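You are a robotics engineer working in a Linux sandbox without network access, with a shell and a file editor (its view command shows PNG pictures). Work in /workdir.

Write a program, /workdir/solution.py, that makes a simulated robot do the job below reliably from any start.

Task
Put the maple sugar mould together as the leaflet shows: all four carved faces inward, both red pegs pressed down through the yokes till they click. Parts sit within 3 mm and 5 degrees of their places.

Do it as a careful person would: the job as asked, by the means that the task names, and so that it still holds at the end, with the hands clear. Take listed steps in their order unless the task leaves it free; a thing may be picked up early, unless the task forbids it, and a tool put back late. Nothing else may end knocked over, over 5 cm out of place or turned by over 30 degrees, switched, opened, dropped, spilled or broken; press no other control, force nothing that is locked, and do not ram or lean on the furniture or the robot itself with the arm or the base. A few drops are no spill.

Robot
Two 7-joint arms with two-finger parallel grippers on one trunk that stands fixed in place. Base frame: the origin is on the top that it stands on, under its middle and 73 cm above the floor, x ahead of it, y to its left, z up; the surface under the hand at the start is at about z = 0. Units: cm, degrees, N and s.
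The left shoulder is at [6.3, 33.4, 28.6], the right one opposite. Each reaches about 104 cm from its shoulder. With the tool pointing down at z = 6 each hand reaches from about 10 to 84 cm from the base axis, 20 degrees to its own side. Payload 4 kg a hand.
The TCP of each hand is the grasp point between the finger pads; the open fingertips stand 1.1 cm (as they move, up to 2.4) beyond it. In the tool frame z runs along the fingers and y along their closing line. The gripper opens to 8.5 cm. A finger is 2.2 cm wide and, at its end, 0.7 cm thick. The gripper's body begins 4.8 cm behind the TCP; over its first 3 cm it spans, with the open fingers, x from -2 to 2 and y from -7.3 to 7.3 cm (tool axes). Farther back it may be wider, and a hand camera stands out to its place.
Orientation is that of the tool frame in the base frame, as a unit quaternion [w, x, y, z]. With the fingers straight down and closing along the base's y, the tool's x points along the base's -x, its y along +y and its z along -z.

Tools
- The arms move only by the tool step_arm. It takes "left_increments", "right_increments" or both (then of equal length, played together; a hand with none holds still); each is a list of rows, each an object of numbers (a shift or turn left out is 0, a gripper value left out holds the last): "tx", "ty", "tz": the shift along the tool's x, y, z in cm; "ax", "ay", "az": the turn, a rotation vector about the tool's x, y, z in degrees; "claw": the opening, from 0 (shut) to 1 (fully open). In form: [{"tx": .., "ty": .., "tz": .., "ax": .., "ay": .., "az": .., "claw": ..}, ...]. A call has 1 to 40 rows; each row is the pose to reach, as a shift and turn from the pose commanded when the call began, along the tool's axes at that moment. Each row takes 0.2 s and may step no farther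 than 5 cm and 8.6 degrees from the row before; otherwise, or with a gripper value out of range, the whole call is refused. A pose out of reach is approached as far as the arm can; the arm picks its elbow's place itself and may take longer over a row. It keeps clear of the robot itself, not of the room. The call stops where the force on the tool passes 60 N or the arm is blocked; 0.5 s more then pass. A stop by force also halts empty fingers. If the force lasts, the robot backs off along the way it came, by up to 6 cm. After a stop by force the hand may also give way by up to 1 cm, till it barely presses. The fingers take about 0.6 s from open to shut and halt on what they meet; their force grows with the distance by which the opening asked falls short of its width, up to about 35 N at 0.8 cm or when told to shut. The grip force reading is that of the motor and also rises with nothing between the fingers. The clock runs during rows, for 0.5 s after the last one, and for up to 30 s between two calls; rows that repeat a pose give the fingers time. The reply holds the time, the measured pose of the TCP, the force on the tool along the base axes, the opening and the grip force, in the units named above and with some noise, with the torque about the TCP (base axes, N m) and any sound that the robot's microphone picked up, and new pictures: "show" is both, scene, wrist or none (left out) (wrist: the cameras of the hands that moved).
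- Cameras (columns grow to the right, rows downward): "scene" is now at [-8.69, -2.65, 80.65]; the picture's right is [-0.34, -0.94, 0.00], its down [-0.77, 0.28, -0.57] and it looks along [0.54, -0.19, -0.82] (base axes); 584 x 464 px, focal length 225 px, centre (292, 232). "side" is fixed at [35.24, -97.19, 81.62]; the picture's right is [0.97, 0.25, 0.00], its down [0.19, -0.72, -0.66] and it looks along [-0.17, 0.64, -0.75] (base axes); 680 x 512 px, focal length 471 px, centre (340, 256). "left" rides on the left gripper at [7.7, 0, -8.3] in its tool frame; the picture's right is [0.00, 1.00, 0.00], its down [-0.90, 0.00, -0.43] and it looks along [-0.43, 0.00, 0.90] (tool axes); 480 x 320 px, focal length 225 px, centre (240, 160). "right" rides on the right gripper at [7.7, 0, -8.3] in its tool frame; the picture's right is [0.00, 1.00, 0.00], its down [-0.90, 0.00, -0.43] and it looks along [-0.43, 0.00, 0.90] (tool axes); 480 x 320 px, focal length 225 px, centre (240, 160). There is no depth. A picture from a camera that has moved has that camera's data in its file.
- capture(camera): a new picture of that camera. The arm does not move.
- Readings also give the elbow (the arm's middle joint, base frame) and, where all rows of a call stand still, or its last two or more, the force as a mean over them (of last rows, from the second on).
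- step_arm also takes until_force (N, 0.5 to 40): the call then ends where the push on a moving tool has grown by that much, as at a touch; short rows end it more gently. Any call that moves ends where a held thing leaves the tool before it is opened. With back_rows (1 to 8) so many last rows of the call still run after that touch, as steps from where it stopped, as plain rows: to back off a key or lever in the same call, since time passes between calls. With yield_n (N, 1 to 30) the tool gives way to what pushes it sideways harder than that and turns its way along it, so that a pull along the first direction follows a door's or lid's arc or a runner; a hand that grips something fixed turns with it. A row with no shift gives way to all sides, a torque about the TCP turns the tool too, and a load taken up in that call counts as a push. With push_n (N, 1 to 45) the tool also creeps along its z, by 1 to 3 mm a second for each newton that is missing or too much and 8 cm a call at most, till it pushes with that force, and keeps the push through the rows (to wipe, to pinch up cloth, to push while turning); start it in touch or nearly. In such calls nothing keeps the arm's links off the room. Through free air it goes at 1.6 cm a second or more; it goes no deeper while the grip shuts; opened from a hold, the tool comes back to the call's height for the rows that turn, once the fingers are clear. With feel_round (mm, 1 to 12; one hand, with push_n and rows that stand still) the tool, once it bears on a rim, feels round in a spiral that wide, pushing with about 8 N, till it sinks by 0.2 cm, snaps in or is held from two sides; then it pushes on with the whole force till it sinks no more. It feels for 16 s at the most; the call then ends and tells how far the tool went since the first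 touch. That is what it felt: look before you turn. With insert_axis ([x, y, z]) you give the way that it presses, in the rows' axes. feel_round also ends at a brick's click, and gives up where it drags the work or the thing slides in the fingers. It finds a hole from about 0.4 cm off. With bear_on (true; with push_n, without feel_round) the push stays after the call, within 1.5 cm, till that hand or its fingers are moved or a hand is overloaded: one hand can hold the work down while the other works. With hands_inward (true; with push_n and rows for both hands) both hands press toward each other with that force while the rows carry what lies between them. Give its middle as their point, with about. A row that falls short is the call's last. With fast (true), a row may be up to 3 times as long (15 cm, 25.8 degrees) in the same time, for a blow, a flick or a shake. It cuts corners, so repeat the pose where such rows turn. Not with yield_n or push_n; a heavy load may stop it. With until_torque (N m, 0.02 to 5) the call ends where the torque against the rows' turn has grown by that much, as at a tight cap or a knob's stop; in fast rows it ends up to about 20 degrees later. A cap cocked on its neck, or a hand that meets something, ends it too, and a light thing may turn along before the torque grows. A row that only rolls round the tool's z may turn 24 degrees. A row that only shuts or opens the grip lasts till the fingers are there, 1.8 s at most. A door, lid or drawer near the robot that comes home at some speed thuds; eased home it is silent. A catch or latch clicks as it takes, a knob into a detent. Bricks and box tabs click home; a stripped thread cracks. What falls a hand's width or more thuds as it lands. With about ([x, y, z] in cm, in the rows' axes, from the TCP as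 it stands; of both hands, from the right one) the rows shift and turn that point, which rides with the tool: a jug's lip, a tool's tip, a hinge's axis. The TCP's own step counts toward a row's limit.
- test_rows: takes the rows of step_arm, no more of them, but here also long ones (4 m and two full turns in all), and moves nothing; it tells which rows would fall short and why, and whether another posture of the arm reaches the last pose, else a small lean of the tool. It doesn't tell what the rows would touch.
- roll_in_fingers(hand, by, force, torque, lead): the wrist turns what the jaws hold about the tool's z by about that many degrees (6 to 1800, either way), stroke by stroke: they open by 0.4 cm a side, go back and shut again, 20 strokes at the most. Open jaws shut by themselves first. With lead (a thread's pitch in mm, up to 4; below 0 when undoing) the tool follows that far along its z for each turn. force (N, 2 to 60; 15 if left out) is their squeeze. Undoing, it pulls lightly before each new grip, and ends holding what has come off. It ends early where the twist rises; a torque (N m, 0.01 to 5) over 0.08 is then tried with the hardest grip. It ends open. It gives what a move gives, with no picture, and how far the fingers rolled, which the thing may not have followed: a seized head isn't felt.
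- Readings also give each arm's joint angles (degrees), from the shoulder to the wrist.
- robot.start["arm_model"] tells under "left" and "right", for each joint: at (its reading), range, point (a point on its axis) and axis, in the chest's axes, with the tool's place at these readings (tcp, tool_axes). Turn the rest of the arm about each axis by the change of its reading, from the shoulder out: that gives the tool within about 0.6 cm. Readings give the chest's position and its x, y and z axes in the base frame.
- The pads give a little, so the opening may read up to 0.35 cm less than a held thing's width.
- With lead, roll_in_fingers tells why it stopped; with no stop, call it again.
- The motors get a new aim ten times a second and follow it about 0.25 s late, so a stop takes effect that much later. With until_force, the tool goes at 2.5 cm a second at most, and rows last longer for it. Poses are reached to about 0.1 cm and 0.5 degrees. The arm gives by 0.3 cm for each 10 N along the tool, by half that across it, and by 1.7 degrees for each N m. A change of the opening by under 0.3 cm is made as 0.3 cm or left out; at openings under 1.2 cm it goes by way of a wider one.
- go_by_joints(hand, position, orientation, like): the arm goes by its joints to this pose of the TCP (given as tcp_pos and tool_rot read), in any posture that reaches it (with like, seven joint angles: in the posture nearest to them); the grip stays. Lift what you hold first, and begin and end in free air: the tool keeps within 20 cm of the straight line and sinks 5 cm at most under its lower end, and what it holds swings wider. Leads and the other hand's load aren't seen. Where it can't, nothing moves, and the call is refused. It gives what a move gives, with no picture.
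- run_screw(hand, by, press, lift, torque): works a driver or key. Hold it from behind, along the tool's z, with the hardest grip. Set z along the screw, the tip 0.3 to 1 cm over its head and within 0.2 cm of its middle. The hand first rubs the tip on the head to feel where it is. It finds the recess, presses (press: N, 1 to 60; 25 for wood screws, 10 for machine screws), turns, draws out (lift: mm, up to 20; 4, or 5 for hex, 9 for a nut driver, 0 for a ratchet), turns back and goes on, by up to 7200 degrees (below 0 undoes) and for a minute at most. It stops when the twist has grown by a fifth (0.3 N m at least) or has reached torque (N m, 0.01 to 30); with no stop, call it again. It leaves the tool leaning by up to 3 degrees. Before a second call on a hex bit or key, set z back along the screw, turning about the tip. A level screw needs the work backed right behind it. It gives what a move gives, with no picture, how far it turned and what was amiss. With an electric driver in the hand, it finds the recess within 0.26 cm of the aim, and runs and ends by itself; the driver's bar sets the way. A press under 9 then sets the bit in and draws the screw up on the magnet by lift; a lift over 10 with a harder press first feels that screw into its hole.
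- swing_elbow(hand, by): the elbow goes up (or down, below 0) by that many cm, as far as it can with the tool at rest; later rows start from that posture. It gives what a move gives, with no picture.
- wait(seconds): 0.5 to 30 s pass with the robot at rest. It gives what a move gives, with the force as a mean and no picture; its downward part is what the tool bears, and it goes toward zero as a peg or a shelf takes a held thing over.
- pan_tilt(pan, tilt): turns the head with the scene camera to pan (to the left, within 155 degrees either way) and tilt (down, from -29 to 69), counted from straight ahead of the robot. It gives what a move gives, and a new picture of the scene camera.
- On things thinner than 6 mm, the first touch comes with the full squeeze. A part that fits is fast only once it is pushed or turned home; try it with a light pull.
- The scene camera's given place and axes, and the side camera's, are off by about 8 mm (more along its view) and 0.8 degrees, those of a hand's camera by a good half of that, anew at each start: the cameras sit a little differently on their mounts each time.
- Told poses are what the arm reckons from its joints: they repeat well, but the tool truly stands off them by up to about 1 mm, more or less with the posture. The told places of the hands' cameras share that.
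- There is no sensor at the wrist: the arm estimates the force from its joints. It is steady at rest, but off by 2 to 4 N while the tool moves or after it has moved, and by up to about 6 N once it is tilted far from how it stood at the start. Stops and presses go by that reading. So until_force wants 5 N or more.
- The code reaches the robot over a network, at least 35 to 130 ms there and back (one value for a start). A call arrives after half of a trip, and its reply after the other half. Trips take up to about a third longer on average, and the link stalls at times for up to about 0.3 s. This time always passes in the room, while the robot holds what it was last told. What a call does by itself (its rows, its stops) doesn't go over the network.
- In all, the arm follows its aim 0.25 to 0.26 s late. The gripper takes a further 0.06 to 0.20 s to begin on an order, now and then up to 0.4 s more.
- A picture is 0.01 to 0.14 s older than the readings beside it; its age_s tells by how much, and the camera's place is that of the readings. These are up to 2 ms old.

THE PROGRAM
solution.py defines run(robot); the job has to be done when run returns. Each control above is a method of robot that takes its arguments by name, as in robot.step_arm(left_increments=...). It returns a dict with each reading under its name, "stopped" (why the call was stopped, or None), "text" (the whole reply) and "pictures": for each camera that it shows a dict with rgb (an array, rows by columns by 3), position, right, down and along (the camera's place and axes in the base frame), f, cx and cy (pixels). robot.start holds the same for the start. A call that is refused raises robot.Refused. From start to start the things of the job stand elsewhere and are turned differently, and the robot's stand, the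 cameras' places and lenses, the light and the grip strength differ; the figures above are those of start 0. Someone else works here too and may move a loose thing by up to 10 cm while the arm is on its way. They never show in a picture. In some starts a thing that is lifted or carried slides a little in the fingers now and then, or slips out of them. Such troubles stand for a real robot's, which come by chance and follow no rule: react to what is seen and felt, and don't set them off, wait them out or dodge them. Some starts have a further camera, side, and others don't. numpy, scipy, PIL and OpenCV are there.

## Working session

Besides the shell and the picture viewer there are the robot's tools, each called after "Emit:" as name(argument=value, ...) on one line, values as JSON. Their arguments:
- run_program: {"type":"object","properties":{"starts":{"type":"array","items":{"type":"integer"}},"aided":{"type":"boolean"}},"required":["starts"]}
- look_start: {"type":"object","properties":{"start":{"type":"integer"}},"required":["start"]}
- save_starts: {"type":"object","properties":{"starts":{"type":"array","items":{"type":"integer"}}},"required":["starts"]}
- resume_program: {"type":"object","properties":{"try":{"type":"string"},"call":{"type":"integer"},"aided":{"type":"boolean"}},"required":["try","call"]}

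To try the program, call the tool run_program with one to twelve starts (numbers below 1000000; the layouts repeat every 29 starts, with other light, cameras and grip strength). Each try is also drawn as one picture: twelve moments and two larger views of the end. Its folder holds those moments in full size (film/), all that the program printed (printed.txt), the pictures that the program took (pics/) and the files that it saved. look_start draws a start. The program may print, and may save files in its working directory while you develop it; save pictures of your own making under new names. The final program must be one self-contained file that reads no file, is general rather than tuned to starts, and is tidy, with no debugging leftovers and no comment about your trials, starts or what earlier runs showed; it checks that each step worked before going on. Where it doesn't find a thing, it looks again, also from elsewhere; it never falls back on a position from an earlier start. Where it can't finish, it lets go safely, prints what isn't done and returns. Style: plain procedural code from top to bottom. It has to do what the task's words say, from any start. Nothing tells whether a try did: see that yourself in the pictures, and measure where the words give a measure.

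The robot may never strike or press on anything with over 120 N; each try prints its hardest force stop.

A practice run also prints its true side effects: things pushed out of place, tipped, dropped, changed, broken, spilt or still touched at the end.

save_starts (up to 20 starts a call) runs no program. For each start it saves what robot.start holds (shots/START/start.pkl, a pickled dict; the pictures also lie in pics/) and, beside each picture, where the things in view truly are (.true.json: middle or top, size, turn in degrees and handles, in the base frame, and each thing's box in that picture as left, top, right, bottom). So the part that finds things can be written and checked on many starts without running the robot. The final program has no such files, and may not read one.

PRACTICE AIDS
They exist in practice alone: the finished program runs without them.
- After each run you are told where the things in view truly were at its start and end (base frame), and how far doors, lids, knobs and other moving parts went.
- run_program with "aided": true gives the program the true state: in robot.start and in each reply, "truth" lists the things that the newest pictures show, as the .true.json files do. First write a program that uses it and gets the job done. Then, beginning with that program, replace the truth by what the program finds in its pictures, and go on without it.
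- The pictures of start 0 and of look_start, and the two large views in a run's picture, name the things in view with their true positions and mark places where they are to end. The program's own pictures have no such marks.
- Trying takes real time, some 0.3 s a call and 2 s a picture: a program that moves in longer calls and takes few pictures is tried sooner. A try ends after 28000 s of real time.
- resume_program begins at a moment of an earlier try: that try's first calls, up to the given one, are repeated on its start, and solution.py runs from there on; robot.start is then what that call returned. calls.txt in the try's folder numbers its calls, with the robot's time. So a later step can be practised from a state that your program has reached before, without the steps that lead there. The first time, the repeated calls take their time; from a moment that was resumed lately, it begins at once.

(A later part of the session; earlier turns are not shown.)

```bash
cd /workdir && wc -l src/*.py dev/* && cat src/1_head.py src/2_shapes.py
```

```text
      67 src/1_head.py
     163 src/2_shapes.py
     363 src/3_arm.py
     437 src/4_vision.py
     324 src/5_look.py
     147 src/6_plan.py
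     319 src/7_work.py
       2 dev/build.sh
      33 dev/devtail.py
      19 dev/e1.py
      38 dev/e2.py
      37 dev/e3.py
       5 dev/ed.py
      20 dev/fake.py
      29 dev/kin.py
      49 dev/kin2.py
       3 dev/lg.sh
      41 dev/lib0.py
       9 dev/lst.py
    3453 dev/m1.png
    9130 dev/m2.png
    8274 dev/m3.png
   11778 dev/m4.png
   44431 dev/meas.pkl
     118 dev/meas.py
      12 dev/mont.py
      48 dev/off.py
      22 dev/ov.py
      27 dev/replay.py
      29 dev/see.py
      12 dev/strip.py
      16 dev/tile.py
   79455 total
"""Puts the maple sugar mould together: sides, ends, yokes and pegs, in the leaflet's order.

Lengths are in cm and angles in degrees. A pose is a 4 x 4 matrix in the base frame.
Everything is found with the two hand cameras, by fitting the edges of known shapes.
"""
import itertools

import cv2
import numpy as np
from scipy import fft, ndimage
from scipy.spatial import cKDTree
from scipy.spatial.transform import Rotation

HANDS = ("left", "right")
STATE = {}


# ---------------------------------------------------------------- poses

def pose(shift=(0, 0, 0), turn=(0, 0, 0)):
    """A pose from a shift and a rotation vector."""
    frame = np.eye(4)
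    frame[:3, :3] = Rotation.from_rotvec(turn, degrees=True).as_matrix()
    frame[:3, 3] = shift
    return frame


def twist(frame):
    """The shift and the rotation vector of a pose, as six numbers."""
    return np.r_[frame[:3, 3], Rotation.from_matrix(frame[:3, :3]).as_rotvec(degrees=True)]


def inverse(frame):
    return np.linalg.inv(frame)


def apply(frame, points):
    return np.asarray(points, float) @ frame[:3, :3].T + frame[:3, 3]


def raised(frame, height):
    return pose((0, 0, height)) @ frame


def gap(first, second):
    """How far two poses are apart: distance and angle."""
    change = twist(inverse(first) @ second)
    return np.linalg.norm(change[:3]), np.linalg.norm(change[3:])


def pointing_down(place, yaw, tilt=0.0):
    """A tool pose with the camera looking toward yaw and the fingers tilted that way."""
    return pose(place, (0, 0, yaw)) @ pose(turn=(0, 180 - tilt, 0))


def heading(way):
    return np.degrees(np.arctan2(way[1], way[0]))


def grid(*axes):
    return np.array(list(itertools.product(*axes)), float)


def unit(vectors):
    return vectors / np.maximum(np.linalg.norm(vectors, axis=-1, keepdims=True), 1e-9)


# ---------------------------------------------------------------- shapes
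# Each shape stands on its own z = 0. Carved faces look along their own -y.

def box(x, y, z):
    """A convex solid is a list of planes: outward normal and distance."""
    return np.c_[np.r_[np.eye(3), -np.eye(3)], [x[1], y[1], z[1], -x[0], -y[0], -z[0]]]


def loop(corners):
    corners = [tuple(corner) for corner in corners]
    return list(zip(corners, corners[1:] + corners[:1]))


def oblong(x, y, z):
    return loop([(x[0], y[0], z), (x[1], y[0], z), (x[1], y[1], z), (x[0], y[1], z)])


def around(count):
    angles = np.arange(count) * 2 * np.pi / count
    return np.c_[np.cos(angles), np.sin(angles), np.zeros(count)]


def ring(centre, radius):
    count = 16 if radius < 0.5 else 40
    return loop(centre + around(count) * radius * (1 + 3.3 / count ** 2))


def cone(low, high, low_radius, high_radius):
    slope = (high_radius - low_radius) / (high - low)
    walls = np.c_[around(12)[:, :2], np.full(12, -slope), np.full(12, 0.96 * (low_radius - slope * low))]
    return np.r_[walls, [[0, 0, 1, high], [0, 0, -1, -low]]]


def is_hidden(points, eye, solids):
    """Tells for each point whether a solid stands between it and the eye."""
    height = np.einsum("nk,spk->nsp", points, solids[..., :3]) - solids[..., 3] + 0.02
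    climb = np.einsum("nk,spk->nsp", eye - points, solids[..., :3]) + 1e-9
    share = -height / climb
    return (np.where(climb < 0, share, 0).max(axis=2) < np.where(climb > 0, share, 1).min(axis=2)).any(axis=1)


def is_inside(points, solids, depth=0.0):
    return (np.einsum("nk,spk->nsp", points, solids[..., :3]) < solids[..., 3] - depth).all(axis=2).any(axis=1)


def along_edges(edges, spacing):
    """Points on edges, with each one's direction and the number of its edge."""
    points, ways, numbers = [], [], []
    for number, (first, second) in enumerate(np.array(edges, float)):
        count = max(1, int(np.linalg.norm(second - first) / spacing))
        points.append(first + np.arange(1, count + 1)[:, None] / (count + 1) * (second - first))
        ways.append(np.tile(unit(second - first), (count, 1)))
        numbers.append(np.full(count, number))
    return np.concatenate(points), np.concatenate(ways), np.concatenate(numbers)


def shape(size, edges, solids, cones=(), bulk=None, spacing=0.2):
    size = np.array(size, float)
    solids = list(solids) + [cone(*numbers) for numbers in cones]
    planes = max(map(len, solids))
    solids = np.array([np.resize(solid, (planes, 4)) for solid in solids])
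    body = grid(*(np.linspace(-1, 1, int(length / 1.2) + 2) * length / 2 for length in size)) + [0, 0, size[2] / 2]
    skin = along_edges(edges, 1.0)[0]
    return {"size": size, "edges": along_edges(edges, spacing), "solids": solids, "cones": cones,
            "skin": np.r_[skin, body[is_inside(body, solids, -0.01)]],
            "bulk": bulk or [(pose((0, 0, size[2] / 2)), size / 2, 0)]}


def base_shape():
    edges = oblong((-11, 11), (-5.5, 5.5), 2.2) + oblong((-11, 11), (-5.5, 5.5), 0)
    solids = [box((-11, 11), (-5.5, 5.5), (0, 1.4)), box((-11, 11), (-2.6, 2.6), (0, 2.2))]
    for s in (1, -1):
        edges += ring((7.5 * s, 0, 2.2), 0.44)
        edges += oblong((-10.05, 10.05), (2.6 * s, 4.2 * s), 2.2) + oblong((-10.05, 10.05), (2.6 * s, 4.2 * s), 1.4)
        solids += [box((-11, 11), sorted((4.2 * s, 5.5 * s)), (0, 2.2)),
                   box(sorted((10.05 * s, 11 * s)), (-5.5, 5.5), (0, 2.2))]
    return shape((22, 11, 2.2), edges, solids, spacing=0.3)


def side_shape():
    half_top = [(6.45, 0.75), (6.45, -0.75), (5.75, -0.75), (5.75, -0.25), (4.25, -0.25), (4.25, -0.75)]
    edges = loop([(x, y, 6.6) for x, y in half_top] + [(-x, y, 6.6) for x, y in half_top[::-1]])
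    edges += oblong((-10, 10), (-0.75, 0.75), 0)
    solids = [box((-4.25, 4.25), (-0.75, 0.75), (0, 6.6)), box((-6.45, 6.45), (-0.25, 0.75), (0, 6.6))]
    for s in (1, -1):
        edges += oblong((8.55 * s, 10 * s), (-0.75, 0.75), 6.6) + oblong((6.45 * s, 8.55 * s), (-0.75, 0.75), 5.6)
        edges += [((x * s, y, low), (x * s, y, 6.6))
                  for x, low in ((10, 0.3), (8.55, 5.6), (6.45, 5.6)) for y in (0.75, -0.75)]
        edges += [((x * s, -0.75, 0.3), (x * s, -0.75, 6.6)) for x in (4.25, 5.75)]
        solids += [box(sorted((a * s, b * s)), (-0.75, 0.75), (0, top))
                   for a, b, top in ((5.75, 6.45, 6.6), (5.75, 10, 5.6), (8.55, 10, 6.6))]
    return shape((20, 1.5, 6.6), edges, solids)


def end_shape():
    outline = [(-3.1, 0), (-3.1, 5.8), (-1.4, 7.8), (1.4, 7.8), (3.1, 5.8), (3.1, 0)]
    edges = [edge for y in (0.7, -0.7) for edge in loop([(x, y, z) for x, z in outline])]
    edges += [((x, -0.7, z), (x, 0.7, z)) for x, z in outline]
    slope = unit(np.array([2.0, 0, 1.7]))
    slopes = [[s * slope[0], 0, slope[2], slope @ (3.1, 0, 5.8)] for s in (1, -1)]
    return shape((6.2, 1.4, 7.8), edges, [np.r_[box((-3.1, 3.1), (-0.7, 0.7), (0, 7.8)), slopes]],
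                 bulk=[(pose((0, 0, top / 2)), np.array([x, 0.7, top / 2]), 0)
                       for x, top in ((3.1, 6.1), (2.7, 6.7), (2.2, 7.3), (1.7, 7.8))])


def yoke_shape():
    half = [(5.6, 3), (5.6, 0), (4.2, 0), (4.2, 1), (2.6, 1), (2.6, 0)]
    outline = half + [(-x, z) for x, z in half[::-1]]
    edges = [edge for y in (1, -1) for edge in loop([(x, y, z) for x, z in outline])]
    edges += [((x, -1, z), (x, 1, z)) for x, z in outline] + ring((0, 0, 3), 0.44) + ring((0, 0, 0), 0.44)
    solids = [box(x, (-1, 1), (low, 3))
              for x, low in (((-5.6, 5.6), 1), ((-2.6, 2.6), 0), ((4.2, 5.6), 0), ((-5.6, -4.2), 0))]
    return shape((11.2, 2, 3), edges, solids)


def peg_shape():
    edges = ring((0, 0, 9.5), 0.7) + ring((0, 0, 9.2), 1.0) + ring((0, 0, 7.7), 1.0) + ring((0, 0, 0.12), 0.27)
    bulk = [(pose((0, 0, 8.6)), np.array([0, 0, 0.9]), 1.0), (pose((0, 0, 3.85)), np.array([0, 0, 3.85]), 0.4)]
    return shape((2, 2, 9.5), edges, [], [(0.35, 7.7, 0.4, 0.4), (7.7, 9.2, 1.0, 1.0)], bulk)


def block_shape():
    edges = oblong((-4.5, 4.5), (-2.2, 2.2), 3.2) + oblong((-4.5, 4.5), (-2.2, 2.2), 0)
    edges += [((x, y, 0), (x, y, 3.2)) for x in (-4.5, 4.5) for y in (-2.2, 2.2)]
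    return shape((9, 4.4, 3.2), edges, [box((-4.5, 4.5), (-2.2, 2.2), (0, 3.2))], spacing=0.3)


def vessel_shape(height, foot, rim, handle=0.0):
    bulk = [(pose((0, 0, height / 2)), np.array([0, 0, height / 2]), rim + handle)]
    edges = ring((0, 0, height), rim) + ring((0, 0, 0), foot)
    return shape((2 * rim, 2 * rim, height), edges, [], [(0, height, foot, rim)], bulk, 0.5)


def leaflet_shape():
    """A sheet that faces its own -y and leans back on a stand; its dark plan of the mould helps to find it."""
    lean, length = pose((0, -9.6, 0.2), (-30, 0, 0)), 30.3
    edges = loop(apply(lean, [(-21, 0, 0), (21, 0, 0), (21, 0, length), (-21, 0, length)]))
    edges += 3 * loop(apply(lean, [(5.8, 0, 3.1), (19.5, 0, 3.1), (19.5, 0, 10.2), (5.8, 0, 10.2)]))
    sheet = box((-21, 21), (0, 0.3), (0, length)) * [1, 1, 1, -1] @ inverse(lean) * [1, 1, 1, -1]
    bulk = [(lean @ pose((0, 5, length / 2)), np.array([21, 5, length / 2]), 0),
            (pose((0, 5, 10)), np.array([21.0, 5, 10]), 0)]
    return shape((42, 19.3, 26.5), edges, [sheet], bulk=bulk, spacing=1.0)


SHAPES = {"base": base_shape(), "side": side_shape(), "end": end_shape(), "yoke": yoke_shape(),
          "peg": peg_shape(), "block": block_shape(), "tumbler": vessel_shape(10.5, 2.7, 3.6),
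          "pitcher": vessel_shape(19, 5.0, 6.2, 1.5), "leaflet": leaflet_shape()}


def farthest(kind, first, second):
    """How far a point of a shape moves at the most between two poses."""
    skin = SHAPES[kind]["skin"]
    return np.linalg.norm(apply(first, skin) - apply(second, skin), axis=1).max()


HEAD = 8.6

# Where the parts belong, in the base's own frame and in the order of the work.
PLACES = {"side": [pose((0, 3.4, 1.4)), pose((0, -3.4, 1.4), (0, 0, 180))],
          "end": [pose((5, 0, 2.2), (0, 0, -90)), pose((-5, 0, 2.2), (0, 0, 90))],
          "yoke": [pose((x, 0, 6), (0, 0, 90)) for x in (7.5, -7.5)],
          "peg": [pose((x, 0, 1.3)) for x in (7.5, -7.5)]}
```

```bash
cd /workdir && cat src/3_arm.py
```

```text
# ---------------------------------------------------------------- the arms' geometry

UPPER_ARM, FOREARM, WRIST_TO_TCP = 42.08, 31.44, 30.95
FULL_OPENING = 8.5
SWIVELS = np.arange(-70, 71, 10.0)


def read_arm_models(start):
    origin, axes = np.array(start["chest position"], float), np.array(start["chest axes"], float)
    STATE["arm"] = {}
    for hand in HANDS:
        model = start["arm_model"][hand]
        points = np.array(model["point"]) @ axes + origin
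        ways = unit(np.array(model["axis"]) @ axes)
        STATE["arm"][hand] = {
            "at": np.array(model["at"]), "range": np.array(model["range"]), "points": points, "axes": ways,
            "crosses": np.cross(np.eye(3), ways[:, None]), "tcp": np.array(model["tcp"]) @ axes + origin,
            "tool": Rotation.from_matrix((np.array(model["tool_axes"]) @ axes).T).as_matrix(),
            "shoulder": np.r_[points[0, :2], points[1, 2]]}


def forward(hand, postures):
    """Tool poses, joint places and joint axes for rows of joint angles."""
    arm = STATE["arm"][hand]
    angles = np.radians(np.atleast_2d(postures) - arm["at"])[:, :, None, None]
    count = len(angles)
    turn, shift = np.tile(np.eye(3), (count, 1, 1)), np.zeros((count, 3))
    places, axes = np.empty((count, 7, 3)), np.empty((count, 7, 3))
    turns = np.eye(3) + np.sin(angles) * arm["crosses"] + (1 - np.cos(angles)) * (arm["crosses"] @ arm["crosses"])
    for j in range(7):
        places[:, j] = turn @ arm["points"][j] + shift
        axes[:, j] = turn @ arm["axes"][j]
        turn = turn @ turns[:, j]
        shift = places[:, j] - turn @ arm["points"][j]
    tools = np.tile(np.eye(4), (count, 1, 1))
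    tools[:, :3, :3], tools[:, :3, 3] = turn @ arm["tool"], turn @ arm["tcp"] + shift
    return tools, places, axes


def follow(hand, postures, tool, rounds=4):
    """Moves the joints as little as they can to reach a tool pose; also tells which postures got there."""
    postures = np.atleast_2d(postures)
    for _ in range(rounds):
        tools, places, axes = forward(hand, postures)
        turn = Rotation.from_matrix(tool[:3, :3] @ tools[:, :3, :3].transpose(0, 2, 1)).as_rotvec()
        miss = np.c_[tool[:3, 3] - tools[:, :3, 3], 20 * turn]
        lever = np.concatenate([np.cross(axes, tools[:, None, :3, 3] - places), 20 * axes], 2)
        step = lever @ np.linalg.solve(lever.transpose(0, 2, 1) @ lever + 0.05 * np.eye(6), miss[..., None])
        postures = postures + np.degrees(step[..., 0])
    return postures, np.linalg.norm(miss, axis=1) < 0.1


def joint_room(hand, postures):
    """Degrees left to each joint's nearer end."""
    ends = STATE["arm"][hand]["range"]
    return np.minimum(postures - ends[:, 0], ends[:, 1] - postures)


def within_range(hand, postures):
    return (joint_room(hand, postures) > [8, 8, 8, 3.5, 8, 4, 8]).all(axis=-1)


def postures_for(hand, tool):
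    """Joint angles that reach a tool pose, for a fan of elbow places."""
    mirror = np.diag([1.0, 1.0 if hand == "left" else -1.0, 1.0])
    wrist = mirror @ (tool[:3, 3] - WRIST_TO_TCP * tool[:3, 2] - STATE["arm"][hand]["shoulder"])
    reach = np.linalg.norm(wrist)
    if not 24 < reach < UPPER_ARM + FOREARM - 1:
        return np.zeros((0, 7))
    line = wrist / reach
    along = (UPPER_ARM ** 2 - FOREARM ** 2 + reach ** 2) / (2 * reach)
    up = unit(np.array([0, 0, 1.0]) - line * line[2])
    swivel = np.radians(SWIVELS)[:, None]
    elbow = along * line + np.sqrt(UPPER_ARM ** 2 - along ** 2) * (
        np.cos(swivel) * up + np.sin(swivel) * np.cross(line, up))
    q1, q2 = np.arctan2(elbow[:, 1], elbow[:, 0]), np.arccos(elbow[:, 2] / UPPER_ARM)
    q1, q2 = np.r_[q1, q1 + np.pi], np.r_[q2, -q2]
    upper = Rotation.from_euler("ZY", np.c_[q1, q2])
    fore = upper.inv().apply(np.tile(unit(wrist - elbow), (2, 1)))
    q3, q4 = np.arctan2(fore[:, 1], fore[:, 0]), np.arccos(fore[:, 2])
    rest = (upper * Rotation.from_euler("ZY", np.c_[q3, q4])).inv().as_matrix() \
        @ mirror @ tool[:3, :3] @ mirror @ np.diag([-1.0, -1.0, 1.0])
    q5, q6 = np.arctan2(rest[:, 1, 2], rest[:, 0, 2]), np.arccos(np.clip(rest[:, 2, 2], -1, 1))
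    q7 = np.arctan2(rest[:, 2, 1], -rest[:, 2, 0])
    postures, reached = follow(hand, np.degrees(np.c_[-q1, q2, q3, q4, q5, q6, q7]), tool)
    postures = (postures + 180) % 360 - 180
    return postures[reached & within_range(hand, postures)]


def strain(hand, postures):
    """A cost that grows as a posture twists, stretches or nears the joints' ends."""
    near = np.maximum(0, [25, 20, 25, 9, 25, 14, 25] - joint_room(hand, postures))
    return (near ** 2 @ [0.2, 0.2, 0.2, 2, 0.2, 0.6, 0.2] + 0.3 * np.abs(postures[:, 2]) + 0.2 * np.abs(postures[:, 4])
            + np.maximum(0, np.abs(postures[:, 0]) - 100) + np.maximum(0, 40 - postures[:, 3])
            + np.maximum(0, 25 - postures[:, 5]))


def fingertip(opening):
    """How far the fingertips stand beyond the TCP."""
    return np.sqrt(5.7 ** 2 - (opening / 2 - 0.6) ** 2) - 3.3


def hand_balls(opening):
    """The gripper and wrist as balls (x, y, z, radius) in the tool frame."""
    half, tip = opening / 2, fingertip(opening)
    finger = [grid((-1.1, 0, 1.1), (half, half + 0.7), [tip], [0]),
              grid((-1.1, 0, 1.1), (half, half + 1.3), tip - np.array([0.7, 1.6, 2.6, 3.6]), [0])]
    knuckle = [np.interp(opening, (0, 3.4, 8.5), way) for way in ((4.8, 5.6, 6.1), (-6.0, -6.8, -8.3))]
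    for y, z in np.linspace((half + 1.8, tip - 4.9), knuckle, 4):
        finger.append(grid((-0.7, 0.7), [y], [z], [1.3]))
    finger = np.concatenate(finger)
    return np.concatenate([
        finger, finger * [1, -1, 1, 1], grid([0], (-2.2, 0, 2.2), (-6.8, -8.5), [2.1]),
        grid([0], [0], (-12, -15, -18, -21, -24), [4.0]), grid([0], [0], (-28, -31), [5.2]),
        grid([-4.0], [0], (-9.5, -11), [2.1]), [[8.3, 0, -9.7, 2.4], [5.5, 0, -11.3, 1.2]],
        grid([6.5], (-2.7, 0, 2.7), [-14.8], [2.1])])


def arm_balls(places):
    """Centres of balls along the upper arm and the forearm."""
    share = np.linspace(0, 1, 8)[1:, None]
    return np.concatenate([places[:, None, a] + share * (places[:, None, b] - places[:, None, a])
                           for a, b in ((1, 3), (3, 5))], 1)


# ---------------------------------------------------------------- keeping clear

def rod(first, second, radius):
    """An obstacle is a pose, half sizes and a radius that rounds it about its z."""
    first, second = np.array(first, float), np.array(second, float)
    frame = pose((first + second) / 2)
    frame[:3, :3] = Rotation.align_vectors([second - first], [[0, 0, 1]])[0].as_matrix()
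    return frame, np.array([0, 0, np.linalg.norm(second - first) / 2]), radius


def fixed_robot():
    """The mast with its foot, bracket and head, and the arms' columns."""
    found = [rod((0, 0, 0), (0, 0, 8), 5.0), (pose((-2.2, 0, 9)), np.array([7.0, 0.3, 2.0]), 2.8),
             rod((0, 0, 10), (-16, 0, 75), 2.2), rod((-13, 0, 68), (-13, 0, 92), 9.0)]
    for hand in HANDS:
        x, y, z = STATE["arm"][hand]["shoulder"]
        found += [rod((x, y, 0), (x, y, z - 8), 4.9), rod((x, y, z - 8), (x, y, z + 5), 6.3)]
    return found


def other_hand(hand):
    return HANDS[hand == "left"]


def robot_obstacles(hand, posture=None):
    """What of the robot this hand must keep clear of, with the other arm as it is now or in a given posture."""
    other = other_hand(hand)
    tools, places, _ = forward(other, joints(other) if posture is None else posture)
    elbow, wrist = places[0, 3], places[0, 5]
    found = fixed_robot() + [rod(places[0, 1], elbow + 5 * unit(elbow - places[0, 1]), 6.5),
                             rod(elbow, wrist + 5 * unit(wrist - elbow), 6.5),
                             rod(*apply(tools[0], [(0, 0, -36), (0, 0, -17)]), 6.5),
                             rod(*apply(tools[0], [(2, 0, -17), (2, 0, 2.5)]), 9.5)]
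    return [(frame, half + [0, 0, 0.5], radius + 0.5) for frame, half, radius in found]


def thing_obstacles(skip=()):
    found = []
    for thing in STATE["things"]:
        if not thing["hand"] and not any(thing is other for other in skip):
            found += [(thing["pose"] @ frame, half, radius) for frame, half, radius in SHAPES[thing["kind"]]["bulk"]]
    return found


def distance_to(obstacles, points):
    nearest = np.full(points.shape[:-1], 99.0)
    for frame, half, radius in obstacles:
        out = np.abs((points - frame[:3, 3]) @ frame[:3, :3]) - half
        flat = np.hypot(np.maximum(out[..., 0], 0), np.maximum(out[..., 1], 0)) \
            + np.minimum(np.maximum(out[..., 0], out[..., 1]), 0) - radius
        nearest = np.minimum(nearest, np.hypot(np.maximum(flat, 0), np.maximum(out[..., 2], 0))
                             + np.minimum(np.maximum(flat, out[..., 2]), 0))
    return nearest


def tool_clearance(tools, balls, obstacles):
    """The least distance from balls that ride on the tool to the obstacles, for each tool pose."""
    tools = np.reshape(tools, (-1, 4, 4))
    points = balls[:, :3] @ tools[:, :3, :3].transpose(0, 2, 1) + tools[:, None, :3, 3]
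    return (distance_to(obstacles, points) - balls[:, 3]).min(axis=1)


def surroundings():
    """The table, and the bounds that keep the arms off the walls ahead and to the left."""
    slab = np.array([200.0, 200.0, 50.0])
    return [(pose((0, 0, -50)), slab, 0), (pose((258, 0, 50)), slab, 0), (pose((0, 268, 50)), slab, 0)]


def all_obstacles(hand):
    return robot_obstacles(hand) + thing_obstacles() + surroundings()


def arm_clearance(hand, postures, balls, obstacles):
    """The least distance of the arm's links from the obstacles, and of the hand from its own upper arm."""
    tools, places, _ = forward(hand, postures)
    centres = arm_balls(places)
    links = (distance_to(obstacles, centres[:, 2:]) - 5.2).min(axis=1)
    low = balls[balls[:, 2] > -22]
    points = low[:, :3] @ tools[:, :3, :3].transpose(0, 2, 1) + tools[:, None, :3, 3]
    way = (places[:, 3] - places[:, 1])[:, None]
    points = points - places[:, None, 1]
    share = np.clip((points * way).sum(axis=2, keepdims=True) / UPPER_ARM ** 2, 0, 1)
    own = (np.linalg.norm(points - share * way, axis=2) - low[:, 3] - 5.5).min(axis=1)
    return np.minimum(links, own)


def carried_balls(hand, opening=None):
    """The hand as it is now, with what it holds."""
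    balls = hand_balls(width(hand) if opening is None else opening)
    for thing in STATE["things"]:
        if thing["hand"] == hand:
            balls = np.r_[balls, load_balls(thing["kind"], thing["held"])]
    return balls


def load_balls(kind, held):
    skin = apply(held, SHAPES[kind]["skin"])
    return np.c_[skin, np.zeros(len(skin))]


def clearance(hand, postures, balls, obstacles):
    return np.minimum(tool_clearance(forward(hand, postures)[0], balls, obstacles),
                      arm_clearance(hand, postures, balls, obstacles))


# ---------------------------------------------------------------- moving

def call(control, **arguments):
    """Runs one of the robot's controls and keeps its readings."""
    reply = getattr(STATE["robot"], control)(**arguments)
    if "left_tcp_pos" in reply:
        STATE["reading"] = reply
    return reply


def joints(hand):
    return np.array(STATE["reading"][hand + "_joint angles"], float)


def width(hand):
    return STATE["reading"][hand + "_width"]


def force(hand):
    return np.array(STATE["reading"][hand + "_contact_force"], float)


def tool_pose(hand):
    frame = pose(STATE["reading"][hand + "_tcp_pos"])
    frame[:3, :3] = Rotation.from_quat(np.roll(STATE["reading"][hand + "_tool_rot"], -1)).as_matrix()
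    return frame


def rows_through(hand, targets, stride=3.0, turn=6.0):
    """Rows that lead in straight lines through tool poses."""
    rows, origin = [], inverse(tool_pose(hand))
    last = np.eye(4)
    for target in targets:
        target = origin @ target
        change = twist(inverse(last) @ target)
        count = int(np.ceil(max(np.linalg.norm(change[:3]) / stride, np.linalg.norm(change[3:]) / turn, 1)))
        for share in np.arange(1, count + 1) / count:
            numbers = twist(last @ pose(change[:3] * share, change[3:] * share))
            rows.append(dict(zip(("tx", "ty", "tz", "ax", "ay", "az"), map(float, numbers))))
        last = target
    return rows


def step(hand, rows, **options):
    return call("step_arm", **{hand + "_increments": rows}, **options)


def move(hand, *targets, stride=3.0, turn=6.0, **options):
    """Moves the tool in straight lines; tells whether it went all the way without a stop."""
    rows = rows_through(hand, targets, stride, turn)
    if len(rows) > 40:
        return move(hand, *targets, stride=min(stride * 1.3, 4.9), turn=min(turn * 1.3, 8.5), **options)
    reply = step(hand, rows, **options)
    return not reply["stopped"] and "out of reach" not in reply["text"]


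def set_opening(hand, opening):
    step(hand, [{"claw": float(np.clip(opening / FULL_OPENING, 0, 1))}] * 2)


def joint_line(first, second):
    return np.linspace(first, second, int(np.abs(second - first).max() / 3) + 2)


def route(hand, goal):
    """Postures that lead to the goal along straight lines of the joints; empty if there is no way.

    Two trees of such lines grow from the start and from the goal till they meet.
    """
    balls, obstacles, ends = carried_balls(hand), all_obstacles(hand), np.array([joints(hand), goal])
    room = clearance(hand, ends, balls, obstacles)

    def advance(first, second):
        line = joint_line(first, second)
        needed = np.minimum(2.5, (room - 0.3 + 0.05 * np.abs(line[:, None] - ends).max(axis=2)).min(axis=1))
        blocked = np.flatnonzero(clearance(hand, line, balls, obstacles) < needed)
        return (line[max(blocked[0] - 2, 0)], False) if len(blocked) else (second, True)

    if advance(*ends)[1]:
        return [goal]
    random = np.random.default_rng(0)
    aims = ends[0] + np.clip(random.normal(0.5, 0.5, (900, 1)), 0, 1) * (goal - ends[0]) \
        + random.normal(size=(900, 7)) * [30, 20, 20, 25, 20, 25, 40] * np.linspace(0.3, 1.3, 900)[:, None]
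    aims = aims[within_range(hand, aims) & (forward(hand, aims)[0][:, 2, 2] < -0.3)]
    trees = [[[end]] for end in ends]
    for number, aim in enumerate(aims[clearance(hand, aims, balls, obstacles) > 5][:200]):
        for tree in trees[::(-1) ** number]:
            branch = min(tree, key=lambda branch: np.linalg.norm(branch[-1] - aim))
            aim, arrived = advance(branch[-1], aim)
            tree.append(branch + [aim])
        if arrived:
            stops, kept = trees[0][-1] + trees[1][-1][-2::-1], [0]
            while kept[-1] < len(stops) - 1:
                kept.append(next(k for k in range(len(stops) - 1, 0, -1)
                                 if k == kept[-1] + 1 or advance(stops[kept[-1]], stops[k])[1]))
            return [stops[k] for k in kept[1:]]
    return []


def go_by_joints(hand, posture, splits=2):
    """One straight line of the joints; if the robot refuses it, it is tried in halves."""
    tool = forward(hand, posture)[0][0]
    try:
        return not call("go_by_joints", hand=hand, position=tool[:3, 3].tolist(), like=posture.tolist(),
                        orientation=np.roll(Rotation.from_matrix(tool[:3, :3]).as_quat(), 1).tolist())["stopped"]
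    except STATE["robot"].Refused:
        if not splits:
            return None
    return go_by_joints(hand, (joints(hand) + posture) / 2, splits - 1) and go_by_joints(hand, posture, splits - 1)


def travel(hand, goal):
    """Takes the arm to a posture. Gives True if it got there, False if it was stopped, None if there is no way."""
    arrived = None
    for stop in route(hand, goal):
        arrived = go_by_joints(hand, stop)
        if not arrived:
            break
    return arrived


def ranked_postures(hand, tool, margin=2.0):
    """Clear postures for a tool pose, the easiest first."""
    postures = postures_for(hand, tool)
    if len(postures):
        postures = postures[clearance(hand, postures, carried_balls(hand), all_obstacles(hand)) > margin]
    return postures[np.argsort(strain(hand, postures) + 0.08 * np.abs(postures - joints(hand)).sum(axis=1))]


def go_to(hand, tool):
    return any(travel(hand, posture) for posture in ranked_postures(hand, tool)[:3])
```

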